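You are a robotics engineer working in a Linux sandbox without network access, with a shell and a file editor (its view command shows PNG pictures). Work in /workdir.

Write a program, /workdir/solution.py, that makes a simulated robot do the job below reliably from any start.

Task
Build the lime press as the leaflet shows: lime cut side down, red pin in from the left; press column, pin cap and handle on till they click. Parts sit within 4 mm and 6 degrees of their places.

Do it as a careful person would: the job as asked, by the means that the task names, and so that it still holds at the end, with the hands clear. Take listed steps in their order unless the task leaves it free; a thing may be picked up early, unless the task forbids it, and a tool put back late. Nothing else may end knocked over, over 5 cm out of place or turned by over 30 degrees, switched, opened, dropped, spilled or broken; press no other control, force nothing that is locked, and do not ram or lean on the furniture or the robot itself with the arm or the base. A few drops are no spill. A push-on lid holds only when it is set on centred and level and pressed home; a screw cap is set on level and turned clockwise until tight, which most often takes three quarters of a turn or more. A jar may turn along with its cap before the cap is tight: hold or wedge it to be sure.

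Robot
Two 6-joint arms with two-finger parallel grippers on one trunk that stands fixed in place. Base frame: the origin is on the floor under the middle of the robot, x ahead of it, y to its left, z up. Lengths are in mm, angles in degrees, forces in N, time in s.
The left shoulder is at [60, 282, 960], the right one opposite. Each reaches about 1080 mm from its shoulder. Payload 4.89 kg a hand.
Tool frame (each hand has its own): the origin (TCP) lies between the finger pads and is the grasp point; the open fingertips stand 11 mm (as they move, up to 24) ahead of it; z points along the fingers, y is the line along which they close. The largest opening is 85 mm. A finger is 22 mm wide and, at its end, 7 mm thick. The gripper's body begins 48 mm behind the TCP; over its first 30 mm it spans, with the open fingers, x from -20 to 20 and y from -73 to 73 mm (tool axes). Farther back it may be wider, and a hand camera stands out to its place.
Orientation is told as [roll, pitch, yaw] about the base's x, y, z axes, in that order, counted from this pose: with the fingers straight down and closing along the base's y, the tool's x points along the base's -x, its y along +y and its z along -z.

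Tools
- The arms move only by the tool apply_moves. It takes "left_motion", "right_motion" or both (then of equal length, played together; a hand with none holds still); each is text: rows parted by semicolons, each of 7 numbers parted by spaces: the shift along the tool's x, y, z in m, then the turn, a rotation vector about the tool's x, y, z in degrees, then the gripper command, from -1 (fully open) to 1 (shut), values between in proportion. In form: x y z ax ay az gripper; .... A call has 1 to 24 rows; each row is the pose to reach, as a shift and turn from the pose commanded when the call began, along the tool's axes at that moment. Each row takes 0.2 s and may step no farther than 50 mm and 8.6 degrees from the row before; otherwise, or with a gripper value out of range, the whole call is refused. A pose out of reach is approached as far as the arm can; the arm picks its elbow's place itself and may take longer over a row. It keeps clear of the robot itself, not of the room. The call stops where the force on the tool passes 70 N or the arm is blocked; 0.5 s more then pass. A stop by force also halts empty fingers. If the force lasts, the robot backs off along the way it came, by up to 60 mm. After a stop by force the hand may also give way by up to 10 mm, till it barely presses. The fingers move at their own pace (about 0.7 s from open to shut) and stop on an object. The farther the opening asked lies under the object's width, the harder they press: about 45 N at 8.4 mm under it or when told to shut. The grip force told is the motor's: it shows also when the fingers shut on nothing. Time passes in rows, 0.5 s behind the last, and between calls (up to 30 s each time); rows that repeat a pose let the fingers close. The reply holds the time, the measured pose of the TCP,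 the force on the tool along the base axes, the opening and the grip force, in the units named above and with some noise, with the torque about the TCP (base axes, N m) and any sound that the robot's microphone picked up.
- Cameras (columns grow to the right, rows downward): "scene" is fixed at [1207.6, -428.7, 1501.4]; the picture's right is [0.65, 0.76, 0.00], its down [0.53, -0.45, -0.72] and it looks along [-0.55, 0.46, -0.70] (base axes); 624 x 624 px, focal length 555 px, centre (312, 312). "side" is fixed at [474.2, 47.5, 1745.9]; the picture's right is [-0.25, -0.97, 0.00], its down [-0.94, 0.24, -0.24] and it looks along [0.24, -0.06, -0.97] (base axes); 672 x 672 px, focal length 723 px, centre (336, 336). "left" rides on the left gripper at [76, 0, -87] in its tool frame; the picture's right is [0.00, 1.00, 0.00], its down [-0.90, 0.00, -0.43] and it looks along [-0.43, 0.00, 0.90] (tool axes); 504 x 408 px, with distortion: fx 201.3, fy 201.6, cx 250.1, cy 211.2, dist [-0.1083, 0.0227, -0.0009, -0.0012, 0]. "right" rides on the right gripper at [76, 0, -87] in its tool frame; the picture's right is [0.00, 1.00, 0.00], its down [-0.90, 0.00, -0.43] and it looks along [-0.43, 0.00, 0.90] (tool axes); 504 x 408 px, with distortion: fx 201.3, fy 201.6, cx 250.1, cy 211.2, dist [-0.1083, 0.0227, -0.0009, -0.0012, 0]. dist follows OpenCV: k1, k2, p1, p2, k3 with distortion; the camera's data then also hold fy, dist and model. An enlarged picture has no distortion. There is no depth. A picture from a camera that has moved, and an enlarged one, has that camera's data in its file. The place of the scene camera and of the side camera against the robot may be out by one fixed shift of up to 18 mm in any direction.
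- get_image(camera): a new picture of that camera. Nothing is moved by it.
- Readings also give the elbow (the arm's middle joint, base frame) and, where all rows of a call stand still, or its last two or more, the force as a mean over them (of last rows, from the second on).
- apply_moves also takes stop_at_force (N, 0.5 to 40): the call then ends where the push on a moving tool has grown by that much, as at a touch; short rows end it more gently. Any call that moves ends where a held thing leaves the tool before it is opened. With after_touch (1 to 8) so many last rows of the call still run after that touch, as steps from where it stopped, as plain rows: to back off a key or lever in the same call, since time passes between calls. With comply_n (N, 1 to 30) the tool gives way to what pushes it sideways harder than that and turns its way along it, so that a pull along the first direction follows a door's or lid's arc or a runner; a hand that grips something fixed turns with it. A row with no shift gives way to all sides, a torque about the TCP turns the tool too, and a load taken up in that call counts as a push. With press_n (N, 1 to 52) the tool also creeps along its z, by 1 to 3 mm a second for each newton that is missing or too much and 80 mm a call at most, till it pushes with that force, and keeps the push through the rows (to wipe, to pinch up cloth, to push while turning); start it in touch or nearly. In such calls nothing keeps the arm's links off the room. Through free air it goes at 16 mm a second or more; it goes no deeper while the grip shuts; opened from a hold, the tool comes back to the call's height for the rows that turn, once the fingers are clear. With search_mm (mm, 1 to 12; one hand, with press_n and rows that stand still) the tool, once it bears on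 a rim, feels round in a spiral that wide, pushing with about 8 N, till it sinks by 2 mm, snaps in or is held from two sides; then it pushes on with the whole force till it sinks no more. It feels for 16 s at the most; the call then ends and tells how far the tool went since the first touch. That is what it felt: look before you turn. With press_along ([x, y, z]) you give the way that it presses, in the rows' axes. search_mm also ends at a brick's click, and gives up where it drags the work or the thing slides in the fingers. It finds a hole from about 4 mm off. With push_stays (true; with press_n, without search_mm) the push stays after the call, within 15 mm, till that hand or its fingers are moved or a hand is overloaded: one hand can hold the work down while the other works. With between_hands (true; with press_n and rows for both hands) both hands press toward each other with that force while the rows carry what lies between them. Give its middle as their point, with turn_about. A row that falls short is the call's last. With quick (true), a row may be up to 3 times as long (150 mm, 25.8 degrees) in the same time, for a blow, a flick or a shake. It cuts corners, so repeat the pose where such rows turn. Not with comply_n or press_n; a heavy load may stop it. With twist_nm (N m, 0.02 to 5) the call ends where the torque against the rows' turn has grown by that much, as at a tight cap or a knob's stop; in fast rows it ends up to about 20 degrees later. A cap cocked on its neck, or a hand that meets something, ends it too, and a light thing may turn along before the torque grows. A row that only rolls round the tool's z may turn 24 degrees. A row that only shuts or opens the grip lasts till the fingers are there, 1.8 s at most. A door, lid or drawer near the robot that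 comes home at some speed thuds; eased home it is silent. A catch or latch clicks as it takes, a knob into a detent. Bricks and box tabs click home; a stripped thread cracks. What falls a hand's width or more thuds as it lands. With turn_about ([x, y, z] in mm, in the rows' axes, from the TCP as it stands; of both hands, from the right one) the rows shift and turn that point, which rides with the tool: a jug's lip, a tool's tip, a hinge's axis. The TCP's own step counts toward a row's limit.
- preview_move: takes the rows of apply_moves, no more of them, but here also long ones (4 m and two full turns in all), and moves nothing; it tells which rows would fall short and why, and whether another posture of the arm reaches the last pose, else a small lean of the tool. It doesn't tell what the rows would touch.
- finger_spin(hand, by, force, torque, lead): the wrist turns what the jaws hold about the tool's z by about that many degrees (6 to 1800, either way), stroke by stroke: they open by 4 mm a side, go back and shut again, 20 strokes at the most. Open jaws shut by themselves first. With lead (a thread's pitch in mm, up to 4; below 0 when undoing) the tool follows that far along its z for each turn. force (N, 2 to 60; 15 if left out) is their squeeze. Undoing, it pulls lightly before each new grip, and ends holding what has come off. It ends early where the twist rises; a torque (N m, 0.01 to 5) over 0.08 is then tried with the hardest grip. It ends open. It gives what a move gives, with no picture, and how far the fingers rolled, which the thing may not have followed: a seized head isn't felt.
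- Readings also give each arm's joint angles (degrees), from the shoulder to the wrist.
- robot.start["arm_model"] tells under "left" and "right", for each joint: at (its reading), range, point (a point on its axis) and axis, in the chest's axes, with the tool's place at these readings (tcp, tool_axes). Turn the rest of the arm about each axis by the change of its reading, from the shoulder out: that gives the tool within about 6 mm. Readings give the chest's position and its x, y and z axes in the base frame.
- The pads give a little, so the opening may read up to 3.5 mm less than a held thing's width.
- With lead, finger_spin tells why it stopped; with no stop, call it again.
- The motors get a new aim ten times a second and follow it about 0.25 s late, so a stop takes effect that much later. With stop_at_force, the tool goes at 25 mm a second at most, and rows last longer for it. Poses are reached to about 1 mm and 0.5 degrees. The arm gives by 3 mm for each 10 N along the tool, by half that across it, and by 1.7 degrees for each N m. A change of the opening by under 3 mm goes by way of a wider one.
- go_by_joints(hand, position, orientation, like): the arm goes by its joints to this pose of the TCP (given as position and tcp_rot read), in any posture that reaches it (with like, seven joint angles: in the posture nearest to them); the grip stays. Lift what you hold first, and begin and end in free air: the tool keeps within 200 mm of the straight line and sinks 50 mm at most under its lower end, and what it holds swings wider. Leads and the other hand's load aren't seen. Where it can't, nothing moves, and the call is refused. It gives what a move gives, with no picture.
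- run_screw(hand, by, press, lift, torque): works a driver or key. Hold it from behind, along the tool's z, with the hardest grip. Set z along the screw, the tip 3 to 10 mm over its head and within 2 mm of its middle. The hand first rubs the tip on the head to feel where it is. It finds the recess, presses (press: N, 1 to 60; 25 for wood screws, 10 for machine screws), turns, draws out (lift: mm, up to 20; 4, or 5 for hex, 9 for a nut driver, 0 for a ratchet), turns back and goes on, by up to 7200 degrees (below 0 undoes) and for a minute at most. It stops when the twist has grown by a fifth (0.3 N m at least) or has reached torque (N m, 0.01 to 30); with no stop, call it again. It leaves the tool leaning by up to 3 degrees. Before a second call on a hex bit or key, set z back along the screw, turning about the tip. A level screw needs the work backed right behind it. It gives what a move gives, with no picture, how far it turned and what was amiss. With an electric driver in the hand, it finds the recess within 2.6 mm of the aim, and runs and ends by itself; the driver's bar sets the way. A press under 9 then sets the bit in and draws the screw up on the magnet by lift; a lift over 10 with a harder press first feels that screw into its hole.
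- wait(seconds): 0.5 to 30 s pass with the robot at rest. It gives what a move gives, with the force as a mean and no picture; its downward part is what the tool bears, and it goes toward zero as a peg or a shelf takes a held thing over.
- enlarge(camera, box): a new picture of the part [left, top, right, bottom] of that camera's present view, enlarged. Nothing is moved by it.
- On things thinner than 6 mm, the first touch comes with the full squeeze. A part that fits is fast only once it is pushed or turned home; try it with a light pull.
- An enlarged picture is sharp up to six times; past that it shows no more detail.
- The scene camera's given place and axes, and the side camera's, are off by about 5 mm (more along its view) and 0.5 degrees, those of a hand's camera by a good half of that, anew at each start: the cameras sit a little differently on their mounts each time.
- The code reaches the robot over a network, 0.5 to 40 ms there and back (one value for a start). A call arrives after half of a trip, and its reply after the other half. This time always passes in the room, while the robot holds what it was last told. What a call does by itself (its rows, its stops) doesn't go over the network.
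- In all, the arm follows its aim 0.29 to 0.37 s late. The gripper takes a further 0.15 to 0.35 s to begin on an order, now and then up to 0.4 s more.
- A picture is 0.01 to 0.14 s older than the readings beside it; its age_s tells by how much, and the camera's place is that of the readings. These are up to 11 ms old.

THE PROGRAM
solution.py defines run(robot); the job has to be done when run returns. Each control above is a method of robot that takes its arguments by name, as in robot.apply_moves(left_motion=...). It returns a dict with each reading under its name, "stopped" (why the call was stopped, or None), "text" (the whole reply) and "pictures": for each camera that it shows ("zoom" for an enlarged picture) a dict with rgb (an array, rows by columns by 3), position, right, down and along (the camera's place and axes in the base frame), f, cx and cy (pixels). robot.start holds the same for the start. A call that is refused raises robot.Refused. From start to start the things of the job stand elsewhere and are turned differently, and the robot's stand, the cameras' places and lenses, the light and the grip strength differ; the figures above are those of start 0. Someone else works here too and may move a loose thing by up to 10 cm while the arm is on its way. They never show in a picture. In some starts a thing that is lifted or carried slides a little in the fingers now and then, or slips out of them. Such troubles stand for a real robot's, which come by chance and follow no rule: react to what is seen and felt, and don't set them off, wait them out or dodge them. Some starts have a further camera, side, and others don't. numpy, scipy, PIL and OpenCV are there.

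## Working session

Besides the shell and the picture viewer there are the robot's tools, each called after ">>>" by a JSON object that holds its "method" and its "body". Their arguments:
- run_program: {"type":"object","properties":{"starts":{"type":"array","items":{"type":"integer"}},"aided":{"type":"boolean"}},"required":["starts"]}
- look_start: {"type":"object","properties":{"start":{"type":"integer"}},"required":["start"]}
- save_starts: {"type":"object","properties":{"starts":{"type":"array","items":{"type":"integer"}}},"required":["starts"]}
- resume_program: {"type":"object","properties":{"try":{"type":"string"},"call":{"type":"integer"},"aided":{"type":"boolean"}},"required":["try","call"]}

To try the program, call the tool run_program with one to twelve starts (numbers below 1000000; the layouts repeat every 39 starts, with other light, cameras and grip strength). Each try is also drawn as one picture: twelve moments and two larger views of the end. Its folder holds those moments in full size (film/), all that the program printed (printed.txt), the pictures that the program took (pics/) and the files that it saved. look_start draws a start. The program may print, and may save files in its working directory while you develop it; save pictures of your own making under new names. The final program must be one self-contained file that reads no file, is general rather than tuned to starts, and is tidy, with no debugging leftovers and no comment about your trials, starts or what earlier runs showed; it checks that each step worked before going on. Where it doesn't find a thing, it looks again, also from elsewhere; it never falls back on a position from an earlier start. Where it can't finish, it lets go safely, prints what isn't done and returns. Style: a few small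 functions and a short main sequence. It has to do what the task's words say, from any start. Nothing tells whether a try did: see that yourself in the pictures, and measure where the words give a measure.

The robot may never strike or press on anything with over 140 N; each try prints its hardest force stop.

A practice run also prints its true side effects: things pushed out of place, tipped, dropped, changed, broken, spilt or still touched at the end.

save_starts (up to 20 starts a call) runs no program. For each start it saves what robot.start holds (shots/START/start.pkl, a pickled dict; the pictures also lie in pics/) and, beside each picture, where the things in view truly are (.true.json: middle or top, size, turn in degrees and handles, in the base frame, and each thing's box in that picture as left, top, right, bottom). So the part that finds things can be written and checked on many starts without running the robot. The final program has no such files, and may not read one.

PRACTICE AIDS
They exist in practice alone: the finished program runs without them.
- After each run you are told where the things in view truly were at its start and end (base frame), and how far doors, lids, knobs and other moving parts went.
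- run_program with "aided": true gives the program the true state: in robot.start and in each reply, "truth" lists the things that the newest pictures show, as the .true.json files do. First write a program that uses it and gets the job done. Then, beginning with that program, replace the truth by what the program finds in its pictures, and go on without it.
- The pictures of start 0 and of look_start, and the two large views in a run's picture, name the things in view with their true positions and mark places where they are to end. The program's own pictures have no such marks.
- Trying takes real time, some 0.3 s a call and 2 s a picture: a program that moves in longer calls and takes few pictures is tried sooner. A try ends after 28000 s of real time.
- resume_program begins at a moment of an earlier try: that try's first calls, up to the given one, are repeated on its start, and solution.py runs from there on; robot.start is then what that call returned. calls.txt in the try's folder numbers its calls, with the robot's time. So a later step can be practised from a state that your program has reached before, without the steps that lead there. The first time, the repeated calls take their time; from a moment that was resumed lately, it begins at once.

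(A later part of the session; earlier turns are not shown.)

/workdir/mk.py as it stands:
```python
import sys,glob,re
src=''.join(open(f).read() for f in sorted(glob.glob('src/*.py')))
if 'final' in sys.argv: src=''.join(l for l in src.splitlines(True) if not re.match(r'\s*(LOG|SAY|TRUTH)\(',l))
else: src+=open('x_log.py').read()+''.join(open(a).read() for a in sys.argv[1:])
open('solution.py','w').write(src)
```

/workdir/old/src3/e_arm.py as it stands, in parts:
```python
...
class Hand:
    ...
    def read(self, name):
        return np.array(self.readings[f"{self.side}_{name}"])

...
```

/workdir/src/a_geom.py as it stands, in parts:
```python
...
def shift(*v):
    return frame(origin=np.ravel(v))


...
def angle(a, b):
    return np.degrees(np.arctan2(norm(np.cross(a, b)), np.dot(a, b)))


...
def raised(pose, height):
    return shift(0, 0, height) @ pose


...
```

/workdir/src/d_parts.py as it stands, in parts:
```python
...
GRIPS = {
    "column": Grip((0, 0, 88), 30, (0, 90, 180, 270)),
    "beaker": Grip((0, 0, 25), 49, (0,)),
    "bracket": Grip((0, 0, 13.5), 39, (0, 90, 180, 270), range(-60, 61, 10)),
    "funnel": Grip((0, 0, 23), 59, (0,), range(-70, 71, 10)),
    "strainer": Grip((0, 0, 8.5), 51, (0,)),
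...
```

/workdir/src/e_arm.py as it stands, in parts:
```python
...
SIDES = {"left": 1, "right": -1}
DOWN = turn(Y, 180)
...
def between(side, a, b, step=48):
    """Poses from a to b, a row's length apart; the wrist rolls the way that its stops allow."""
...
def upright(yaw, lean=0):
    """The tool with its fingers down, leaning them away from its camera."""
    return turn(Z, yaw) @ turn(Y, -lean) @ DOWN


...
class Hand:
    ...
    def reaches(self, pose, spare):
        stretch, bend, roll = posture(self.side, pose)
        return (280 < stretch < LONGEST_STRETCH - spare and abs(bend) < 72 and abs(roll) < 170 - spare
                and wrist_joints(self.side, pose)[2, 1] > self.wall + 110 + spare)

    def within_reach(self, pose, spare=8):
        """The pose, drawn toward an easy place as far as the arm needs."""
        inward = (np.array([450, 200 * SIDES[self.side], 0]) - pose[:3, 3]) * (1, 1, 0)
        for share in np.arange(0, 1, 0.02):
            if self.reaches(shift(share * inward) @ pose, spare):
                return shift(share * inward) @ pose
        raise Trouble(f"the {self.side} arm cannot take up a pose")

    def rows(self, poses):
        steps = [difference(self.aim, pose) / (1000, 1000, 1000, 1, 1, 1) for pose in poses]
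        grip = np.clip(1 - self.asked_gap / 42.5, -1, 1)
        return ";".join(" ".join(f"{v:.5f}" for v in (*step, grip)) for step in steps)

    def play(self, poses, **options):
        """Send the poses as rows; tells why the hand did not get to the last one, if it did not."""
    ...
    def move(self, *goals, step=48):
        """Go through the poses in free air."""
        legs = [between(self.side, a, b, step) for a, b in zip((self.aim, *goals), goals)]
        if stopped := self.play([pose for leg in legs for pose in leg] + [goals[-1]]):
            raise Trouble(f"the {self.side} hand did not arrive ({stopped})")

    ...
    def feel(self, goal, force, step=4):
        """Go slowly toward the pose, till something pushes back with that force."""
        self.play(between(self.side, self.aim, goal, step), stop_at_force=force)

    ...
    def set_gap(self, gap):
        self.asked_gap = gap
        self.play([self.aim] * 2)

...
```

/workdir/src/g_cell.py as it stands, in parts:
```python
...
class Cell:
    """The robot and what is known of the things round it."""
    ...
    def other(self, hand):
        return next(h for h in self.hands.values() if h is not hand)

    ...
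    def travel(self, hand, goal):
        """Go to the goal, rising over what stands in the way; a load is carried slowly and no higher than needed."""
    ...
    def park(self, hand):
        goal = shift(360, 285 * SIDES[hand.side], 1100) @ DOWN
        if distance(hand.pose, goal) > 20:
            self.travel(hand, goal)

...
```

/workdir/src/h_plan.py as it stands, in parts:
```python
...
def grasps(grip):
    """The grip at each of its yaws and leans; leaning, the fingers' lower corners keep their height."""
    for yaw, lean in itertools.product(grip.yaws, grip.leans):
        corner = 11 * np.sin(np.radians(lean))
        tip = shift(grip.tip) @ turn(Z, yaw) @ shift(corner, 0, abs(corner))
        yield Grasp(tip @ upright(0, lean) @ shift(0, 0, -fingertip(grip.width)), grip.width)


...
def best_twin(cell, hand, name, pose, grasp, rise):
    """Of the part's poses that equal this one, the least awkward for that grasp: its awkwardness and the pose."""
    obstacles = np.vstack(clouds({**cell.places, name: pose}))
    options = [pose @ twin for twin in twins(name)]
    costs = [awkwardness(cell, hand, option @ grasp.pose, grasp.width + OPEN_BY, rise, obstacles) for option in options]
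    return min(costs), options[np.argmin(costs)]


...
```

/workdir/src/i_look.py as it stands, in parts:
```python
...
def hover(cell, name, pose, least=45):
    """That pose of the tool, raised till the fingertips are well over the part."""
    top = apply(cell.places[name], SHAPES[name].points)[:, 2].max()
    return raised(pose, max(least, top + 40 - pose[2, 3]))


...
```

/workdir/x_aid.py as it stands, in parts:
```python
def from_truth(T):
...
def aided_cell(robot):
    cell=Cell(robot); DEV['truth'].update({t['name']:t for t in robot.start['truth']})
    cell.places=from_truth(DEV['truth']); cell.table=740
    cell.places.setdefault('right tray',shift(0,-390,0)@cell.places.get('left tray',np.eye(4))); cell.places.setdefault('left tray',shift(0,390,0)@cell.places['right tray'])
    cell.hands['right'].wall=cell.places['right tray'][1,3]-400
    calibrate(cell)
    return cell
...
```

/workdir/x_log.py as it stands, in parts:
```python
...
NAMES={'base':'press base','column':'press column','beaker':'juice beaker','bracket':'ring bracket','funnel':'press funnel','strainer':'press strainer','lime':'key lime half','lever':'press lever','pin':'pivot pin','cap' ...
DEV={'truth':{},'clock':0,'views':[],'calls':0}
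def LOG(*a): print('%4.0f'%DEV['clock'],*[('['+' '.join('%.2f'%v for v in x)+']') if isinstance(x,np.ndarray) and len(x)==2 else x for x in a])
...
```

>>> {"method": "run_program", "body": {"starts": [0,2,6,9,15,18,21,11], "aided": true}}

```text
start 0: the program ran to its end; ended at 920 s after 395 calls; force stops 0; side effects: none; picture: runs/038_start0/film.png
truly, at the start (base frame, mm): press base middle [803.0, 11.0, 749.0], turned -101.0 degrees; juice beaker middle [814.0, -309.0, 766.0], turned -137.0 degrees; ring bracket middle [732.0, 260.0, 762.0], turned 98.0 degrees; press funnel middle [952.0, 211.0, 756.0], turned -95.0 degrees; press strainer middle [706.0, -361.0, 748.0], turned -83.0 degrees; key lime half middle [635.0, -40.0, 751.0], turned -61.0 degrees; press lever middle [801.0, -125.0, 759.0], turned -90.0 degrees; pivot pin middle [702.0, 161.0, 756.0], turned 90.0 degrees; press column middle [638.0, 41.0, 812.0], turned 52.0 degrees; pin cap middle [674.0, -135.0, 756.0], turned 92.0 degrees; lever handle middle [702.0, -185.0, 757.0], turned -90.0 degrees; left press parts tray middle [762.0, 210.0, 754.0], turned -90.0 degrees; right press parts tray middle [762.0, -180.0, 748.0], turned -90.0 degrees
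truly, at the end (base frame, mm): press base middle [803.0, 11.0, 749.0], turned -101.0 degrees; juice beaker middle [783.0, 15.0, 778.0], turned -35.0 degrees; ring bracket middle [814.0, 9.0, 838.0], turned -101.0 degrees; press funnel middle [783.0, 15.0, 826.0], turned -106.0 degrees; press strainer middle [782.0, 15.0, 843.0], turned -19.0 degrees; key lime half middle [782.0, 16.0, 857.0], turned -57.0 degrees; press lever middle [801.0, 12.0, 874.0], turned -101.0 degrees; pivot pin middle [724.0, 174.0, 773.0], turned -79.0 degrees; press column middle [857.0, 1.0, 818.0], turned 79.0 degrees; pin cap middle [674.0, -135.0, 756.0], turned 88.0 degrees; lever handle middle [702.0, -185.0, 757.0], turned -90.0 degrees
INJ beaker t185 [ 805. -240.  833.] -> ([811.0, -300.0, 773.0], -137.0, 23)
add part: injected
INJ pin t690 [754. 166. 808.] -> ([724.0, 174.0, 773.0], -79.0, 0)
add part: injected
add part: the left hand did not arrive (out of reach)
add part: the left hand did not arrive (out of reach)
add part: the left hand did not arrive (out of reach)
add part: the left hand did not arrive (out of reach)
Stopped: too many attempts. Not done: pin, cap, handle
clock 920 cpu 258

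start 2: the program ran to its end; ended at 1050 s after 507 calls; force stops 0; side effects: none; picture: runs/038_start2/film.png
truly, at the start (base frame, mm): press base middle [764.0, -50.0, 749.0], turned -92.0 degrees; juice beaker middle [769.0, -276.0, 771.0], turned 104.0 degrees; ring bracket middle [664.0, 200.0, 762.0], turned -90.0 degrees; press funnel middle [780.0, 202.0, 762.0], turned -90.0 degrees; press strainer middle [601.0, -396.0, 748.0], turned 99.0 degrees; key lime half middle [725.0, -404.0, 751.0], turned -75.0 degrees; press lever middle [751.0, -175.0, 759.0], turned -90.0 degrees; pivot pin middle [652.0, 111.0, 756.0], turned 90.0 degrees; press column middle [771.0, 302.0, 812.0], turned -7.0 degrees; pin cap middle [624.0, -185.0, 756.0], turned 96.0 degrees; lever handle middle [652.0, -235.0, 757.0], turned -90.0 degrees; left press parts tray middle [712.0, 160.0, 754.0], turned -90.0 degrees; right press parts tray middle [712.0, -230.0, 748.0], turned -90.0 degrees
truly, at the end (base frame, mm): press base middle [764.0, -50.0, 749.0], turned -92.0 degrees; juice beaker middle [744.0, -49.0, 778.0], turned 117.0 degrees; ring bracket middle [766.0, -54.0, 834.0], turned -92.0 degrees; press funnel middle [736.0, -52.0, 819.0], turned -114.0 degrees; press strainer middle [733.0, -53.0, 836.0], turned 147.0 degrees; key lime half middle [732.0, -53.0, 850.0], turned -33.0 degrees; press lever middle [748.0, -55.0, 867.0], turned -91.0 degrees; pivot pin middle [652.0, 111.0, 756.0], turned 91.0 degrees; press column middle [811.0, -54.0, 819.0], turned -92.0 degrees; pin cap middle [624.0, -185.0, 756.0], turned 88.0 degrees; lever handle middle [652.0, -235.0, 757.0], turned -90.0 degrees
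find everything: the cameras' views of the base do not agree
INJ column t215 [818. -52. 894.] -> ([819.0, -52.0, 829.0], -92.0, 0)
add part: injected
INJ bracket t332 [798. -14. 947.] -> ([755.0, 31.0, 769.0], -94.0, 12)
add part: injected
INJ lever t738 [786. -52. 922.] -> ([748.0, -55.0, 867.0], -91.0, 98)
add part: injected
add part: the column was not where it had been
add part: the column was not where it had been
add part: the column was not where it had been
add part: the right hand did not arrive (out of reach)
Stopped: too many attempts. Not done: lever, pin, cap, handle
clock 1050 cpu 465

start 6: the program ran to its end; ended at 962 s after 366 calls; force stops 0; side effects: none; picture: runs/038_start6/film.png
truly, at the start (base frame, mm): press base middle [748.0, -5.0, 749.0], turned -92.0 degrees; juice beaker middle [844.0, -225.0, 771.0], turned -90.0 degrees; ring bracket middle [714.0, 250.0, 762.0], turned -90.0 degrees; press funnel middle [839.0, 132.0, 763.0], turned 64.0 degrees; press strainer middle [916.0, 13.0, 748.0], turned 107.0 degrees; key lime half middle [777.0, -362.0, 751.0], turned -24.0 degrees; press lever middle [801.0, -125.0, 759.0], turned -90.0 degrees; pivot pin middle [702.0, 161.0, 756.0], turned 90.0 degrees; press column middle [919.0, 160.0, 812.0], turned -58.0 degrees; pin cap middle [674.0, -135.0, 756.0], turned 97.0 degrees; lever handle middle [702.0, -185.0, 757.0], turned -90.0 degrees; left press parts tray middle [762.0, 210.0, 754.0], turned -90.0 degrees; right press parts tray middle [762.0, -180.0, 748.0], turned -90.0 degrees
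truly, at the end (base frame, mm): press base middle [748.0, -5.0, 749.0], turned -92.0 degrees; juice beaker middle [728.0, -5.0, 778.0], turned -79.0 degrees; ring bracket middle [759.0, -6.0, 838.0], turned -92.0 degrees; press funnel middle [728.0, -5.0, 827.0], turned 62.0 degrees; press strainer middle [867.0, 9.0, 748.0], turned 103.0 degrees; key lime half middle [777.0, -362.0, 751.0], turned -24.0 degrees; press lever middle [801.0, -125.0, 759.0], turned -90.0 degrees; pivot pin middle [702.0, 160.0, 756.0], turned 90.0 degrees; press column middle [803.0, -7.0, 818.0], turned -92.0 degrees; pin cap middle [674.0, -135.0, 756.0], turned 92.0 degrees; lever handle middle [702.0, -185.0, 757.0], turned -90.0 degrees
INJ beaker t193 [731. -17. 909.] -> ([739.0, -37.0, 783.0], -91.0, 0)
add part: injected
INJ bracket t440 [773. 151. 838.] -> ([730.0, 210.0, 772.0], -105.0, 23)
add part: injected
add part: the strainer has slipped from the left hand
add part: no hand can take the strainer as it lies
add part: no hand can take the strainer as it lies
add part: no hand can take the strainer as it lies
add part: no hand can take the strainer as it lies
Stopped: too many attempts. Not done: strainer, lime, lever, pin, cap, handle
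clock 962 cpu 479

start 9: the program ran to its end; ended at 3896 s after 1252 calls; force stops 0; side effects: lp cup on the floor; picture: runs/038_start9/film.png
truly, at the start (base frame, mm): press base middle [810.0, 7.0, 749.0], turned -85.0 degrees; juice beaker middle [973.0, -183.0, 766.0], turned -4.0 degrees; ring bracket middle [831.0, 219.0, 762.0], turned 2.0 degrees; press funnel middle [923.0, 189.0, 763.0], turned -15.0 degrees; press strainer middle [880.0, -344.0, 748.0], turned 110.0 degrees; key lime half middle [799.0, -380.0, 751.0], turned -118.0 degrees; press lever middle [851.0, -125.0, 759.0], turned -90.0 degrees; pivot pin middle [753.0, 160.0, 756.0], turned 91.0 degrees; press column middle [964.0, -43.0, 812.0], turned -176.0 degrees; pin cap middle [724.0, -135.0, 756.0], turned 92.0 degrees; lever handle middle [752.0, -185.0, 757.0], turned -90.0 degrees; right press parts tray middle [812.0, -180.0, 748.0], turned -90.0 degrees; left press parts tray middle [811.0, 211.0, 754.0], turned -88.0 degrees
truly, at the end (base frame, mm): press base middle [810.0, 7.0, 749.0], turned -85.0 degrees; juice beaker middle [396.0, -297.0, 25.0], turned -24.0 degrees; ring bracket middle [831.0, 219.0, 762.0], turned 2.0 degrees; press funnel middle [923.0, 189.0, 763.0], turned -15.0 degrees; press strainer middle [880.0, -344.0, 748.0], turned 110.0 degrees; key lime half middle [799.0, -380.0, 751.0], turned -118.0 degrees; press lever middle [851.0, -125.0, 759.0], turned -90.0 degrees; pivot pin middle [753.0, 160.0, 756.0], turned 92.0 degrees; press column middle [865.0, 12.0, 818.0], turned -85.0 degrees; pin cap middle [724.0, -135.0, 756.0], turned 92.0 degrees; lever handle middle [752.0, -185.0, 757.0], turned -90.0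 degrees
INJ column t138 [949. -40. 878.] -> ([966.0, -40.0, 813.0], -169.0, 3)
add part: injected
add part: the right hand did not arrive (out of reach)
add part: the column has slipped from the right hand
add part: the beaker has slipped from the right hand
add part: the beaker is nowhere to be seen
add part: the beaker is nowhere to be seen
add part: the left hand did not arrive (out of reach)
add part: the right hand did not arrive (out of reach)
Stopped: too many attempts. Not done: beaker, bracket, funnel, strainer, lime, lever, pin, cap, handle
clock 3896 cpu 1592

start 15: the program ran to its end; ended at 442 s after 180 calls; force stops 0; side effects: none; picture: runs/038_start15/film.png
truly, at the start (base frame, mm): press base middle [747.0, 29.0, 749.0], turned -97.0 degrees; juice beaker middle [584.0, -330.0, 766.0], turned 121.0 degrees; ring bracket middle [664.0, 250.0, 762.0], turned -90.0 degrees; press funnel middle [600.0, 28.0, 756.0], turned 160.0 degrees; press strainer middle [833.0, -308.0, 748.0], turned -121.0 degrees; key lime half middle [736.0, -336.0, 751.0], turned 94.0 degrees; press lever middle [751.0, -125.0, 759.0], turned -91.0 degrees; pivot pin middle [652.0, 161.0, 756.0], turned 90.0 degrees; press column middle [874.0, 195.0, 812.0], turned -17.0 degrees; pin cap middle [624.0, -135.0, 756.0], turned 92.0 degrees; lever handle middle [652.0, -185.0, 757.0], turned -90.0 degrees; left press parts tray middle [712.0, 210.0, 754.0], turned -90.0 degrees; right press parts tray middle [712.0, -180.0, 748.0], turned -90.0 degrees
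truly, at the end (base frame, mm): press base middle [747.0, 28.0, 749.0], turned -97.0 degrees; juice beaker middle [728.0, 30.0, 778.0], turned 114.0 degrees; ring bracket middle [754.0, 63.0, 785.0], turned 173.0 degrees; press funnel middle [600.0, 28.0, 756.0], turned 160.0 degrees; press strainer middle [833.0, -308.0, 748.0], turned -121.0 degrees; key lime half middle [736.0, -336.0, 751.0], turned 94.0 degrees; press lever middle [751.0, -125.0, 759.0], turned -91.0 degrees; pivot pin middle [652.0, 161.0, 756.0], turned 90.0 degrees; press column middle [802.0, 22.0, 818.0], turned -97.0 degrees; pin cap middle [624.0, -135.0, 756.0], turned 92.0 degrees; lever handle middle [652.0, -185.0, 757.0], turned -90.0 degrees
INJ bracket t253 [784.  61. 945.] -> ([754.0, 63.0, 785.0], 173.0, 90)
add part: injected
add part: no hand can take the bracket as it lies
add part: no hand can take the bracket as it lies
add part: no hand can take the bracket as it lies
add part: no hand can take the bracket as it lies
Stopped: too many attempts. Not done: bracket, funnel, strainer, lime, lever, pin, cap, handle
clock 442 cpu 189

start 18: the program ran to its end; ended at 1222 s after 526 calls; force stops 0; side effects: none; picture: runs/038_start18/film.png
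truly, at the start (base frame, mm): press base middle [779.0, -50.0, 749.0], turned -87.0 degrees; juice beaker middle [738.0, -366.0, 766.0], turned 67.0 degrees; ring bracket middle [714.0, 200.0, 762.0], turned -90.0 degrees; press funnel middle [887.0, 284.0, 756.0], turned -27.0 degrees; press strainer middle [776.0, -254.0, 753.0], turned -177.0 degrees; key lime half middle [944.0, -203.0, 751.0], turned 176.0 degrees; press lever middle [801.0, -175.0, 759.0], turned -90.0 degrees; pivot pin middle [702.0, 111.0, 756.0], turned 90.0 degrees; press column middle [762.0, 276.0, 812.0], turned 91.0 degrees; pin cap middle [674.0, -185.0, 756.0], turned 93.0 degrees; lever handle middle [702.0, -235.0, 757.0], turned -90.0 degrees; right press parts tray middle [762.0, -230.0, 748.0], turned -90.0 degrees; left press parts tray middle [762.0, 160.0, 754.0], turned -90.0 degrees
truly, at the end (base frame, mm): press base middle [779.0, -50.0, 749.0], turned -87.0 degrees; juice beaker middle [760.0, -52.0, 778.0], turned 76.0 degrees; ring bracket middle [791.0, -50.0, 838.0], turned -87.0 degrees; press funnel middle [759.0, -52.0, 826.0], turned -55.0 degrees; press strainer middle [759.0, -52.0, 843.0], turned -159.0 degrees; key lime half middle [760.0, -52.0, 857.0], turned 178.0 degrees; press lever middle [777.0, -50.0, 873.0], turned -87.0 degrees; pivot pin middle [834.0, -45.0, 878.0], turned -101.0 degrees; press column middle [834.0, -47.0, 818.0], turned 93.0 degrees; pin cap middle [836.0, -70.0, 878.0], turned -160.0 degrees; lever handle middle [699.0, -54.0, 875.0], turned -87.0 degrees
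INJ beaker t185 [ 736. -343.  824.] -> ([734.0, -365.0, 766.0], 69.0, 0)
add part: injected
INJ funnel t491 [870. 242. 826.] -> ([882.0, 306.0, 756.0], -25.0, 0)
add part: injected
INJ handle t1002 [661. -56. 893.] -> ([651.0, -55.0, 752.0], -89.0, 90)
add part: injected
The press is built.
clock 1222 cpu 355

start 21: the program ran to its end; ended at 1620 s after 652 calls; force stops 0; side effects: none; picture: runs/038_start21/film.png
truly, at the start (base frame, mm): press base middle [753.0, 25.0, 749.0], turned -92.0 degrees; juice beaker middle [877.0, -171.0, 766.0], turned 54.0 degrees; ring bracket middle [664.0, 250.0, 762.0], turned -90.0 degrees; press funnel middle [673.0, 378.0, 756.0], turned 109.0 degrees; press strainer middle [829.0, -307.0, 748.0], turned -89.0 degrees; key lime half middle [607.0, -16.0, 751.0], turned -86.0 degrees; press lever middle [751.0, -125.0, 759.0], turned -90.0 degrees; pivot pin middle [652.0, 161.0, 756.0], turned 90.0 degrees; press column middle [594.0, 81.0, 812.0], turned 41.0 degrees; pin cap middle [624.0, -135.0, 756.0], turned 94.0 degrees; lever handle middle [652.0, -185.0, 757.0], turned -90.0 degrees; right press parts tray middle [712.0, -180.0, 748.0], turned -90.0 degrees; left press parts tray middle [712.0, 210.0, 754.0], turned -90.0 degrees
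truly, at the end (base frame, mm): press base middle [753.0, 25.0, 749.0], turned -92.0 degrees; juice beaker middle [733.0, 26.0, 778.0], turned 79.0 degrees; ring bracket middle [765.0, 25.0, 838.0], turned -92.0 degrees; press funnel middle [734.0, 26.0, 826.0], turned 82.0 degrees; press strainer middle [733.0, 26.0, 843.0], turned -19.0 degrees; key lime half middle [734.0, 26.0, 857.0], turned -75.0 degrees; press lever middle [751.0, 25.0, 873.0], turned -91.0 degrees; pivot pin middle [808.0, 25.0, 878.0], turned -5.0 degrees; press column middle [808.0, 23.0, 818.0], turned 88.0 degrees; pin cap middle [808.0, 0.0, 878.0], turned -2.0 degrees; lever handle middle [673.0, 26.0, 875.0], turned 1.0 degrees
INJ column t140 [808.  24. 870.] -> ([808.0, 24.0, 819.0], 88.0, 0)
add part: injected
add part: the beaker has slipped from the right hand
add part: the funnel has slipped from the left hand
INJ lever t830 [776.  24. 932.] -> ([746.0, 33.0, 877.0], -108.0, 107)
add part: injected
INJ handle t1200 [643.  30. 892.] -> ([659.0, 17.0, 766.0], -69.0, 121)
add part: injected
add part: the handle has slipped from the left hand
The press is built.
clock 1620 cpu 731

start 11: the program ran to its end; ended at 1283 s after 562 calls; force stops 0; side effects: none; picture: runs/038_start11/film.png
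truly, at the start (base frame, mm): press base middle [743.0, -34.0, 749.0], turned 111.0 degrees; juice beaker middle [862.0, -276.0, 771.0], turned -178.0 degrees; ring bracket middle [764.0, 200.0, 762.0], turned -90.0 degrees; press funnel middle [806.0, 316.0, 756.0], turned -113.0 degrees; press strainer middle [900.0, -404.0, 748.0], turned -60.0 degrees; key lime half middle [798.0, -412.0, 751.0], turned 30.0 degrees; press lever middle [881.0, -184.0, 759.0], turned -102.0 degrees; pivot pin middle [752.0, 111.0, 756.0], turned 90.0 degrees; press column middle [972.0, 144.0, 812.0], turned 140.0 degrees; pin cap middle [755.0, -168.0, 756.0], turned 82.0 degrees; lever handle middle [772.0, -222.0, 757.0], turned -102.0 degrees; left press parts tray middle [812.0, 160.0, 754.0], turned -90.0 degrees
truly, at the end (base frame, mm): press base middle [798.0, -30.0, 749.0], turned -89.0 degrees; juice beaker middle [778.0, -30.0, 778.0], turned -161.0 degrees; ring bracket middle [809.0, -30.0, 838.0], turned -88.0 degrees; press funnel middle [778.0, -31.0, 826.0], turned -142.0 degrees; press strainer middle [778.0, -30.0, 843.0], turned -30.0 degrees; key lime half middle [779.0, -31.0, 857.0], turned 106.0 degrees; press lever middle [796.0, -31.0, 873.0], turned -88.0 degrees; pivot pin middle [853.0, -27.0, 879.0], turned -175.0 degrees; press column middle [853.0, -29.0, 818.0], turned 92.0 degrees; pin cap middle [854.0, -52.0, 879.0], turned -177.0 degrees; lever handle middle [718.0, -33.0, 875.0], turned -88.0 degrees
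INJ bracket t279 [848. -29. 945.] -> ([807.0, -30.0, 856.0], -89.0, 49)
add part: injected
INJ lime t648 [ 788. -211.  822.] -> ([788.0, -257.0, 768.0], 6.0, 47)
add part: injected
INJ cap t998 [ 780. -169.  798.] -> ([757.0, -185.0, 756.0], -11.0, 90)
add part: injected
The press is built.
clock 1283 cpu 426
```

```bash
cd /workdir; f(){ awk -v a=$2 -v b=$3 '{t=$1+0} (t>0){c=t} c>=a&&c<=b' runs/038_start$1/log.txt | grep -v "^ *[0-9]* *find \| vs truth" | cut -c1-190; }; echo ---0; f 0 690 930 | head -24; echo ---21; grep -n -B2 -A3 "DROP" runs/038_start21/log.txt | cut -c1-170; echo ---9;  grep -B1 -A3 "DROP\|out of reach" runs/038_start9/log.txt | cut -c1-170 | head -40
```

```text
---0
 739 studied pin [724.2 173.9 773.3] up [-0. -1. -0.] 0.52
 818 studied pin [724.2 173.9 732.2] up [0. 1. 0.] 0.62
 818 plan pin ('left', 17.0, 62)
 861   seen column [-0.1 -0.2 -0.3 -0.   0.   0.2] [0.53 0.56]
add part: the left hand did not arrive (out of reach)
 868 plan pin ('left', 17.0, 62)
 874   seen column [-0.   0.3  0.4 -0.  -0.  -0. ] [0.55 0.58]
add part: the left hand did not arrive (out of reach)
 881 plan pin ('left', 17.0, 62)
 888   seen column [ 0.1 -0.3 -0.2 -0.  -0.  -0. ] [0.57 0.60]
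add part: the left hand did not arrive (out of reach)
 895 plan pin ('left', 17.0, 62)
 902   seen column [ 0.1 -0.2 -0.1 -0.   0.   0. ] [0.56 0.57]
add part: the left hand did not arrive (out of reach)
Stopped: too many attempts. Not done: pin, cap, handle
clock 920 cpu 258
---21
90- 462    at l [-2.   1.8  0.9 -0.3 -0.1  0.2] F [0.0, 0.7, -0.2] gap 72.1   #188
91- 464    shut l F [0.9, 0.8, -0.1] gap 58.4   #189
92: 470    ! DROP at [709.3, 178.7, 817.1] 0.0
93- 470    ! stopped in row 13 (left hand): the held thing left the tool; the commanded pose is now the measured one #193
94-add part: the funnel has slipped from the left hand
95- 520 find funnel [(0.44, 0.62)]
--
229-1393    at l [-0.4 -0.5  0.6 -0.1 -0.   0.4] F [0.0, 0.6, 0.3] gap 37.3   #567
230-1394    shut l F [0.5, -0.4, -0.1] gap 23.6   #568
231:1396    ! DROP at [647.9, 17.8, 805.2] 0.0
232-1396    ! stopped in row 4 (left hand): the held thing left the tool; the commanded pose is now the measured one #571
233-add part: the handle has slipped from the left hand
234-1451 find handle [(0.45, 0.63)]
---9
 147      vs truth base [-0.  -0.1 -0.6] 0 tilt 0
add part: the right hand did not arrive (out of reach)
 155    ! DROP at [939.6, -32.5, 871.2] 0.0
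 155    ! stopped in row 14 (right hand): the held thing left the tool; the commanded pose is now the measured one #73
add part: the column has slipped from the right hand
 212 find column [(0.05, 0.2), (0.04, 0.16), (0.04, 0.15), (0.04, 0.15), (0.05, 0.12)]
--
 806    ! heard: thud #280
 806    ! DROP at [787.3, 3.8, 827.9] 0.0
 806    ! now juice beaker [396.0, -297.0, 25.0] yaw -24.0 tilt 90 was [524.0, 80.0, 29.0]
 806    ! stopped in row 19 (right hand): the held thing left the tool; the commanded pose is now the measured one #282
add part: the beaker has slipped from the right hand
--
3644 studied beaker [912.1 -50.7 874.4] up [-0.6 -0.2 -0.8] 0.46
add part: the left hand did not arrive (out of reach)
3750 find beaker [(0.02, 0.13), (0.03, 0.08), (0.04, 0.08), (0.04, 0.08), (0.05, 0.08)]
3750 studied beaker [928.1  -5.4 884.3] up [-0.7  0.  -0.7] 0.32
3830 find beaker []
3830 studied beaker [938.6 -11.7 874.7] up [-0.7 -0.  -0.7] 0.21
add part: the right hand did not arrive (out of reach)
Stopped: too many attempts. Not done: beaker, bracket, funnel, strainer, lime, lever, pin, cap, handle
clock 3896 cpu 1592
```

```bash
cd /workdir; f(){ awk -v a=$2 -v b=$3 '{t=$1+0} (t>0){c=t} c>=a&&c<=b' runs/038_start$1/log.txt | grep -v "^ *[0-9]* *find \| vs truth" | cut -c1-170; }; echo ---2; f 2 700 1050 | head -22; echo ---9; f 9 760 807; grep -n "" runs/038_start0/calls.txt | tail -n +372 | head -8 | cut -c1-150; tail -c 700 runs/038_start0/calls.txt; ls runs/038_start0 runs/038_start0/pics | head -20
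```

```text
---2
 705   seen lime [ -0.6  -0.   -3.3  -0.   -0.1 -15.2] [0.70 0.76]
 705 plan lever ('right', 0.0, 0)
 709   seen column [-0.8  0.4 -0.1 -0.  -0.  -0.1] [0.52 0.47]
 714   seen lever [ 2.   0.5 -0.7 -0.9 -0.  -0.6] [0.39 0.52]
 714 plan lever ('right', 0.0, 1)
 718   confirm lever [-0.3 -0.   0.   0.   0.  -0. ] 0.6
 722    at r [ 1.  -0.5  0.   0.1 -0.2  0.2] F [-0.4, 0.3, 0.9] gap 25.3   #342
 724    shut r F [1.3, 1.0, -0.4] gap 12.0   #343
 730   held lever [ 0.6  0.6  0.1 -0.  -0.   0.2] [-0.2  0.   3.3 -0.8 -0.5  0.4] [0.46 0.50]
 735    ! heard: pop #349
INJ lever t738 [786. -52. 922.] -> ([748.0, -55.0, 867.0], -91.0, 98)
add part: injected
 790 studied lever [746.4 -55.5 866.2] up [0.2 0.  1. ] 0.4
 869 studied lever [747.9 -55.1 867.6] up [0.1 0.1 1. ] 0.46
 869 plan lever ('right', 0.2, 9)
 907   seen column [-0.2  0.  -0.5 -0.  -0.   0. ] [0.17 0.10]
add part: the column was not where it had been
 936 plan lever ('right', 0.2, 9)
 943   seen column [ 0.6 -0.2 -0.5 -0.   0.  -0.1] [0.14 0.09]
add part: the column was not where it had been
 972 plan lever ('right', 0.2, 9)
 979   seen column [ 0.2  0.1 -0.2 -0.   0.  -0. ] [0.14 0.08]
---9
 760    feel l [ 0.5 -0.1  0.7] F [-0.2, 0.7, -1.4] gap 30.0 stopped in row 12 (left hand): the force on the tool changed  #260
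 762    press 8 l [ 0.5  0.3 -0.2] F [0.6, 2.3, 3.3] gap 30.0  ['heard: snap'] #261
 763    press 2 l [ 0.5  0.3 -0.2] F [1.8, 4.2, -2.4] gap 30.0   #262
 767 plan beaker ('right', 2.2, 20)
 781   seen base [-0.5 -1.6  0.5 -0.   0.   0.4] [0.65 0.67]
 787   seen beaker [ 1.3 -0.4 -2.2 -0.1 -0.3  0. ] [0.62 0.67]
 787 plan beaker ('right', 2.2, 20)
 792   confirm beaker [-0.3 -0.1 -0.  -0.  -0.   0. ] 0.66
 796    at r [-0.2 -0.4  0.  -0.1  0.   0. ] F [0.3, 0.3, 0.0] gap 62.1   #277
 798    shut r F [0.4, 0.4, 0.5] gap 49.6   #278
 806    ! heard: thud #280
 806    ! DROP at [787.3, 3.8, 827.9] 0.0
 806    ! now juice beaker [396.0, -297.0, 25.0] yaw -24.0 tilt 90 was [524.0, 80.0, 29.0]
 806    ! stopped in row 19 (right hand): the held thing left the tool; the commanded pose is now the measured one #282
add part: the beaker has slipped from the right hand
372:372 874.5 s apply_moves
373:373 874.5 s enlarge
374:374 879.0 s apply_moves
375:375 880.0 s apply_moves
376:376 881.0 s apply_moves
377:377 885.8 s apply_moves
378:378 885.8 s enlarge
379:379 888.2 s apply_moves
y_moves
366 861.0 s enlarge
367 865.4 s apply_moves
368 866.4 s apply_moves
369 867.5 s apply_moves
370 872.2 s apply_moves
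371 872.2 s enlarge
372 874.5 s apply_moves
373 874.5 s enlarge
374 879.0 s apply_moves
375 880.0 s apply_moves
376 881.0 s apply_moves
377 885.8 s apply_moves
378 885.8 s enlarge
379 888.2 s apply_moves
380 888.2 s enlarge
381 892.6 s apply_moves
382 893.7 s apply_moves
383 894.7 s apply_moves
384 899.4 s apply_moves
385 899.4 s enlarge
386 901.7 s apply_moves
387 901.8 s enlarge
388 906.2 s apply_moves
389 907.2 s apply_moves
390 908.9 s apply_moves
391 914.6 s apply_moves
392 915.5 s apply_moves
393 916.9 s apply_moves
394 918.5 s apply_moves
395 920.4 s apply_moves
runs/038_start0:
calls.txt
film
film.png
log.txt
pics
printed.txt
solution.py
views.pkl

runs/038_start0/pics:
000_left.json
000_left.png
000_right.json
000_right.png
000_scene.json
000_scene.png
000_side.json
000_side.png
003_zoom.json
```

```bash
cd /workdir; grep -l "DROP at" runs/03[2-8]*/log.txt | sed 's/runs.//; s/.log.txt//' | tr '\n' ' '; grep -B4 -A2 "beaker has slipped" runs/038_start21/log.txt | cut -c1-170; grep -h " shut " runs/038*/log.txt | awk '{print $(NF-1)}' | sort -n | uniq -c | tr '\n' ' '; cat > e16.py <<'E'

def calibrate(cell): pass
def confirm(*a): pass
def _run(robot):
    cell=aided_cell(robot); rng=np.random.default_rng(1); k=0
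    home=dict(cell.places)
    for i in range(36):
        T=DEV['truth']; P=from_truth(T); P.update({n:home[n] for n in home if 'tray' in n}); cell.places=P
        ok=[n for n in ('beaker','strainer','funnel','bracket','column') if n in P and T[NAMES[n]]['tilt']<4 and T[NAMES[n]]['centre'][2]>740]
        if not ok: break
        n=ok[(i//2)%len(ok)]; under=(3.2,60)[i%2]
        opts=[(*best_twin(cell,h,n,P[n],g,45),h,g) for h in cell.hands.values() for g in grasps(GRIPS[n])]
        cost,pose,h,g=min(opts,key=lambda o:o[0])
        if cost>30: continue
        P[n]=pose; before=np.array(T[NAMES[n]]['centre'])
        try:
            cell.park(cell.other(h)); goal=pose@g.pose; h.asked_gap=g.width+13
            cell.travel(h,h.within_reach(hover(cell,n,goal))); h.move(raised(goal,30),step=20); h.feel(goal,8); h.set_gap(max(0,g.width-under))
            g0,f0=h.gap,h.link.readings[h.side+'_grip_force']
            up=raised(goal,28); s=h.play(between(h.side,h.aim,up,10)+[shift(-12*(j%4>1),0,0)@up for j in range(4)]*4)
            r=h.link.readings; fz=r[h.side+'_ft_force'][2]
            if h.gap>g0-1.2: h.play([up]*20)
            if h.gap<g0-1.2:
                robot.wait(seconds=2); robot.get_image(camera='scene'); t=T[NAMES[n]]
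                print('SLIP',i,n,'under',under,'moved',np.subtract(t['centre'],before),'tilt',t['tilt'],'gap',g0,h.gap)
            else:
                LOG(i,n,under,'gap',g0,h.gap,'grip',f0,'fz',fz,np.subtract(T[NAMES[n]]['centre'],before)); h.feel(raised(goal,-1),3)
                h.set_gap(g.width+11)
            h.move(h.within_reach(raised(h.aim,45)),step=20); h.asked_gap=g.width+13; robot.get_image(camera='scene')
        except Trouble as e: print(n,e); h.asked_gap=85; h.play([raised(h.aim,20)])
E
python3 mk.py x_aid.py e16.py
```

```text
033_start10 033_start3 033_start8 034_start22 034_start30 037_start16 037_start6 037_start7 038_start21 038_start6 038_start9  184 plan beaker ('right', 2.0, 20)
 191   confirm beaker [-0.2 -0.1  0.   0.  -0.  -0. ] 0.6
 195    at r [-0.1 -0.3  0.9 -0.1 -0.3 -0.2] F [0.2, -0.3, -0.2] gap 62.5   #92
 197    shut r F [0.6, 0.3, 0.5] gap 49.8   #93
add part: the beaker has slipped from the right hand
 260 find beaker [(0.28, 0.39), (0.06, 0.17), (0.04, 0.15), (0.04, 0.14)]
 260 studied beaker [733.   26.9 778.9] up [-0. -0.  1.] 0.61
      2 11.9       3 12.0       1 12.1       1 21.3       2 21.5       1 21.6       2 21.7       1 21.8       1 21.9       1 23.5       2 23.6       3 23.7       1 29.8       2 29.9       2 30.0       3 30.1       2 30.2       1 31.2       1 38.6       2 38.7       1 38.8       1 39.0       3 39.2       1 39.3       1 39.5       1 39.6       1 39.9       2 40.2       1 40.3       1 40.9       1 48.8       2 49.4       1 49.5       1 49.6       3 49.7       1 49.8       1 49.9       2 50.0       1 50.4       1 50.5       1 50.8       2 51.1       1 58.0       1 58.2       1 58.4       1 58.6       2 58.8       1 59.1       1 59.5 
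```

>>> {"method": "run_program", "body": {"starts": [6,9,21], "aided": true}}

```text
start 6: the program ran to its end; ended at 892 s after 375 calls; force stops 0; side effects: none; picture: runs/039_start6/film.png
truly, at the start (base frame, mm): press base middle [748.0, -5.0, 749.0], turned -92.0 degrees; juice beaker middle [844.0, -225.0, 771.0], turned -90.0 degrees; ring bracket middle [714.0, 250.0, 762.0], turned -90.0 degrees; press funnel middle [839.0, 132.0, 763.0], turned 64.0 degrees; press strainer middle [916.0, 13.0, 748.0], turned 107.0 degrees; key lime half middle [777.0, -362.0, 751.0], turned -24.0 degrees; press lever middle [801.0, -125.0, 759.0], turned -90.0 degrees; pivot pin middle [702.0, 161.0, 756.0], turned 90.0 degrees; press column middle [919.0, 160.0, 812.0], turned -58.0 degrees; pin cap middle [674.0, -135.0, 756.0], turned 97.0 degrees; lever handle middle [702.0, -185.0, 757.0], turned -90.0 degrees; left press parts tray middle [762.0, 210.0, 754.0], turned -90.0 degrees; right press parts tray middle [762.0, -180.0, 748.0], turned -90.0 degrees
truly, at the end (base frame, mm): press base middle [748.0, -5.0, 749.0], turned -92.0 degrees; juice beaker middle [841.0, -228.0, 771.0], turned -90.0 degrees; ring bracket middle [710.0, 250.0, 762.0], turned -88.0 degrees; press funnel middle [839.0, 132.0, 763.0], turned 64.0 degrees; press strainer middle [917.0, 11.0, 748.0], turned 107.0 degrees; key lime half middle [777.0, -362.0, 751.0], turned -24.0 degrees; press lever middle [801.0, -125.0, 759.0], turned -90.0 degrees; pivot pin middle [702.0, 161.0, 756.0], turned 90.0 degrees; press column middle [920.0, 160.0, 812.0], turned -58.0 degrees; pin cap middle [674.0, -135.0, 756.0], turned 97.0 degrees; lever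 handle middle [702.0, -185.0, 757.0], turned -90.0 degrees; lime press leaflet middle [1095.0, 66.0, 873.0], turned -95.0 degrees; right press parts tray middle [762.0, -180.0, 748.0], turned -90.0 degrees; left press parts tray middle [762.0, 210.0, 754.0], turned -90.0 degrees
SLIP 11 strainer under 60 moved [2. 0. 0.] tilt 0 gap 49.9 0.1
SLIP 13 bracket under 60 moved [-2.  0.  0.] tilt 0 gap 39.2 0.0
clock 892 cpu 42

start 9: the program ran to its end; ended at 885 s after 368 calls; force stops 0; side effects: none; picture: runs/039_start9/film.png
truly, at the start (base frame, mm): press base middle [810.0, 7.0, 749.0], turned -85.0 degrees; juice beaker middle [973.0, -183.0, 766.0], turned -4.0 degrees; ring bracket middle [831.0, 219.0, 762.0], turned 2.0 degrees; press funnel middle [923.0, 189.0, 763.0], turned -15.0 degrees; press strainer middle [880.0, -344.0, 748.0], turned 110.0 degrees; key lime half middle [799.0, -380.0, 751.0], turned -118.0 degrees; press lever middle [851.0, -125.0, 759.0], turned -90.0 degrees; pivot pin middle [753.0, 160.0, 756.0], turned 91.0 degrees; press column middle [964.0, -43.0, 812.0], turned -176.0 degrees; pin cap middle [724.0, -135.0, 756.0], turned 92.0 degrees; lever handle middle [752.0, -185.0, 757.0], turned -90.0 degrees; right press parts tray middle [812.0, -180.0, 748.0], turned -90.0 degrees; left press parts tray middle [811.0, 211.0, 754.0], turned -88.0 degrees
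truly, at the end (base frame, mm): press base middle [810.0, 7.0, 749.0], turned -85.0 degrees; juice beaker middle [974.0, -184.0, 766.0], turned -5.0 degrees; ring bracket middle [830.0, 222.0, 762.0], turned 0.0 degrees; press funnel middle [922.0, 191.0, 763.0], turned -14.0 degrees; press strainer middle [881.0, -344.0, 748.0], turned 109.0 degrees; key lime half middle [799.0, -380.0, 751.0], turned -118.0 degrees; press lever middle [851.0, -125.0, 759.0], turned -90.0 degrees; pivot pin middle [753.0, 160.0, 756.0], turned 89.0 degrees; press column middle [966.0, -42.0, 812.0], turned -176.0 degrees; pin cap middle [724.0, -135.0, 756.0], turned 92.0 degrees; lever handle middle [752.0, -185.0, 757.0], turned -90.0 degrees; left press parts tray middle [812.0, 211.0, 754.0], turned -88.0 degrees; lime press leaflet middle [1149.0, 67.0, 873.0], turned -99.0 degrees; right press parts tray middle [812.0, -180.0, 748.0], turned -90.0 degrees
clock 885 cpu 41

start 21: the program ran to its end; ended at 895 s after 368 calls; force stops 0; side effects: none; picture: runs/039_start21/film.png
truly, at the start (base frame, mm): press base middle [753.0, 25.0, 749.0], turned -92.0 degrees; juice beaker middle [877.0, -171.0, 766.0], turned 54.0 degrees; ring bracket middle [664.0, 250.0, 762.0], turned -90.0 degrees; press funnel middle [673.0, 378.0, 756.0], turned 109.0 degrees; press strainer middle [829.0, -307.0, 748.0], turned -89.0 degrees; key lime half middle [607.0, -16.0, 751.0], turned -86.0 degrees; press lever middle [751.0, -125.0, 759.0], turned -90.0 degrees; pivot pin middle [652.0, 161.0, 756.0], turned 90.0 degrees; press column middle [594.0, 81.0, 812.0], turned 41.0 degrees; pin cap middle [624.0, -135.0, 756.0], turned 94.0 degrees; lever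 handle middle [652.0, -185.0, 757.0], turned -90.0 degrees; right press parts tray middle [712.0, -180.0, 748.0], turned -90.0 degrees; left press parts tray middle [712.0, 210.0, 754.0], turned -90.0 degrees
truly, at the end (base frame, mm): press base middle [753.0, 25.0, 749.0], turned -92.0 degrees; juice beaker middle [877.0, -173.0, 766.0], turned 54.0 degrees; ring bracket middle [662.0, 248.0, 762.0], turned -90.0 degrees; press funnel middle [669.0, 375.0, 756.0], turned 106.0 degrees; press strainer middle [832.0, -310.0, 748.0], turned -89.0 degrees; key lime half middle [607.0, -16.0, 751.0], turned -86.0 degrees; press lever middle [749.0, -125.0, 759.0], turned -91.0 degrees; pivot pin middle [652.0, 161.0, 756.0], turned 90.0 degrees; press column middle [595.0, 81.0, 812.0], turned 41.0 degrees; pin cap middle [622.0, -134.0, 756.0], turned 158.0 degrees; lever handle middle [650.0, -184.0, 757.0], turned -90.0 degrees; left press parts tray middle [712.0, 210.0, 754.0], turned -90.0 degrees; lime press leaflet middle [1035.0, 100.0, 873.0], turned -96.0 degrees
clock 894 cpu 59
```

```bash
cd /workdir; grep -v "^ *[0-9]* *!" runs/039_start6/log.txt | head -16 | cut -c1-120; grep "!" runs/039*/log.txt | cut -c1-200 | head; python3 - <<'E'
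import re,glob
# natural slips so far: run, part, seconds after shutting, lift index
for f in sorted(glob.glob('runs/03[2-8]*/log.txt')):
    L=open(f).read().split('\n'); n=0; ts=0; out=[]
    for i,l in enumerate(L):
        if ' shut ' in l: n+=1; ts=int(l.split()[0])
        if 'DROP at' in l: out.append(f"lift{n} +{int(l.split()[0])-ts}s {l.split('at')[1][:24]} "+''.join(re.sub(r'\s+',' ',x.split('now')[1])[:60] for x in L[i+1:i+2] if '! now' in x))
    if out: print(f[5:-8],n,'lifts:',' | '.join(out))
E
```

```text
  22 0 beaker 3.2 gap 48.6 48.6 grip 14.6 fz 0.0 [ 0. -1. 28.]
  46 1 beaker 60 gap 48.9 49.2 grip 38.2 fz 0.3 [-1.  0. 13.]
  75 2 strainer 3.2 gap 50.1 50.1 grip 12.1 fz -1.1 [ 1. -2. 28.]
  97 3 strainer 60 gap 50.1 50.1 grip 38.7 fz -0.5 [ 1.  0. 27.]
 122 4 bracket 3.2 gap 39.2 39.2 grip 14.4 fz -1.5 [ 0.  0. 28.]
 146 5 bracket 60 gap 39.1 39.1 grip 38.4 fz -1.6 [-1.  0. 28.]
 169 6 column 3.2 gap 30.0 30.0 grip 15.3 fz -2.6 [ 0.  0. 29.]
 191 7 column 60 gap 30.1 30.1 grip 39.3 fz -2.6 [-1.  1. 28.]
 221 8 beaker 3.2 gap 49.2 49.2 grip 15.0 fz -1.2 [-2. -1. 26.]
 245 9 beaker 60 gap 49.1 49.1 grip 38.5 fz -0.4 [ 0.  0. 27.]
 275 10 strainer 3.2 gap 50.4 50.4 grip 9.4 fz -0.6 [-2.  1. 27.]
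SLIP 11 strainer under 60 moved [2. 0. 0.] tilt 0 gap 49.9 0.1
 318 12 bracket 3.2 gap 39.3 39.3 grip 14.6 fz -0.9 [ 0. -1. 27.]
SLIP 13 bracket under 60 moved [-2.  0.  0.] tilt 0 gap 39.2 0.0
 367 14 column 3.2 gap 30.2 30.2 grip 15.5 fz -3.5 [-2.  1. 28.]
 389 15 column 60 gap 30.0 30.0 grip 39.1 fz -4.3 [ 0.  0. 29.]
runs/039_start6/log.txt: 290    ! DROP at [903.8, 14.2, 799.8] 0.1
runs/039_start6/log.txt: 290    ! stopped in row 8 (left hand): the held thing left the tool; the commanded pose is now the measured one #121
runs/039_start6/log.txt: 339    ! DROP at [757.5, 251.1, 809.5] 0.0
runs/039_start6/log.txt: 339    ! stopped in row 8 (left hand): the held thing left the tool; the commanded pose is now the measured one #144
033_start10 8 lifts: lift8 +2s  [801.4, 196.2, 813.5] 0 
033_start3 9 lifts: lift2 +7s  [785.5, 16.6, 860.7] 0.  | lift3 +4s  [771.1, 16.7, 861.8] 0.  | lift4 +7s  [808.4, -19.4, 856.9] 0 
033_start8 8 lifts: lift8 +4s  [882.1, -93.4, 950.1] 0 
034_start22 0 lifts: lift0 +134s  [711.7, -37.3, 768.2] 8  | lift0 +204s  [708.7, -16.9, 764.9] 8 
034_start30 12 lifts: lift0 +127s  [577.7, -86.2, 772.7] 8  | lift3 +7s  [589.7, 49.8, 820.9] 0.  | lift11 +7s  [542.4, -152.2, 936.4]  
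037_start16 4 lifts: lift4 +2s  [874.6, 364.8, 806.9] 0 
037_start6 6 lifts: lift6 +7s  [747.5, -134.0, 826.9]  
037_start7 9 lifts: lift8 +4s  [711.4, 71.1, 820.0] 0. 
038_start21 14 lifts: lift4 +6s  [709.3, 178.7, 817.1] 0  | lift13 +2s  [647.9, 17.8, 805.2] 0. 
038_start6 7 lifts: lift7 +6s  [778.4, 3.7, 950.9] 0.1 
038_start9 5 lifts: lift1 +28s  [939.6, -32.5, 871.2] 0  | lift5 +8s  [787.3, 3.8, 827.9] 0.0  juice beaker [396.0, -297.0, 25.0] yaw -24.0 tilt 90 was [5
```

```bash
cd /workdir; cat > e17.py <<'E'

def _run(robot):
    cell=Cell(robot); rng=np.random.default_rng(0); out=[]
    for h in cell.hands.values():
        h.wall=-2000; h.move(shift(360,285*SIDES[h.side],1100)@DOWN)
    for i in range(260):
        h=cell.hands[list(SIDES)[i%2]]
        for _ in range(999):
            p=shift(rng.uniform(520,960),SIDES[h.side]*rng.uniform(-120,400),rng.uniform(760,1000))@upright(rng.uniform(-180,180),rng.uniform(-73,73))
            if h.reaches(p,6) and (i%4<2 or angle(p[:3,2],-Z)>35): break
        try:
            path=[h.within_reach(q,4) for q in between(h.side,h.aim,p,46)][:-1]+[p]
        except Trouble: continue
        k=int(np.ceil(len(path)/24)); rows=path[::-1][::k][::-1]
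        try: t=robot.preview_move(**{h.side+'_motion':h.rows(rows)})['text']
        except robot.Refused as e: t='REFUSED '+str(e)
        out.append((h.side,p,rows,t))
    pickle.dump(out,open('prev.pkl','wb'))
E
python3 mk.py e17.py
```

```text
(no output)
```

>>> {"method": "run_program", "body": {"starts": [0]}}

```text
start 0: the program ran to its end; ended at 13 s after 261 calls; force stops 0; side effects: none; picture: runs/040_start0/film.png
truly, at the start (base frame, mm): press base middle [803.0, 11.0, 749.0], turned -101.0 degrees; juice beaker middle [814.0, -309.0, 766.0], turned -137.0 degrees; ring bracket middle [732.0, 260.0, 762.0], turned 98.0 degrees; press funnel middle [952.0, 211.0, 756.0], turned -95.0 degrees; press strainer middle [706.0, -361.0, 748.0], turned -83.0 degrees; key lime half middle [635.0, -40.0, 751.0], turned -61.0 degrees; press lever middle [801.0, -125.0, 759.0], turned -90.0 degrees; pivot pin middle [702.0, 161.0, 756.0], turned 90.0 degrees; press column middle [638.0, 41.0, 812.0], turned 52.0 degrees; pin cap middle [674.0, -135.0, 756.0], turned 92.0 degrees; lever handle middle [702.0, -185.0, 757.0], turned -90.0 degrees; left press parts tray middle [762.0, 210.0, 754.0], turned -90.0 degrees; right press parts tray middle [762.0, -180.0, 748.0], turned -90.0 degrees
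truly, at the end (base frame, mm): press base middle [803.0, 11.0, 749.0], turned -101.0 degrees; juice beaker middle [814.0, -309.0, 766.0], turned -137.0 degrees; ring bracket middle [732.0, 260.0, 762.0], turned 98.0 degrees; press funnel middle [952.0, 211.0, 756.0], turned -95.0 degrees; press strainer middle [706.0, -361.0, 748.0], turned -83.0 degrees; key lime half middle [635.0, -40.0, 751.0], turned -61.0 degrees; press lever middle [801.0, -125.0, 759.0], turned -90.0 degrees; pivot pin middle [702.0, 161.0, 756.0], turned 90.0 degrees; press column middle [638.0, 41.0, 812.0], turned 52.0 degrees; pin cap middle [674.0, -135.0, 756.0], turned 92.0 degrees; lever handle middle [702.0, -185.0, 757.0], turned -90.0 degrees
clock 4 cpu 10
```

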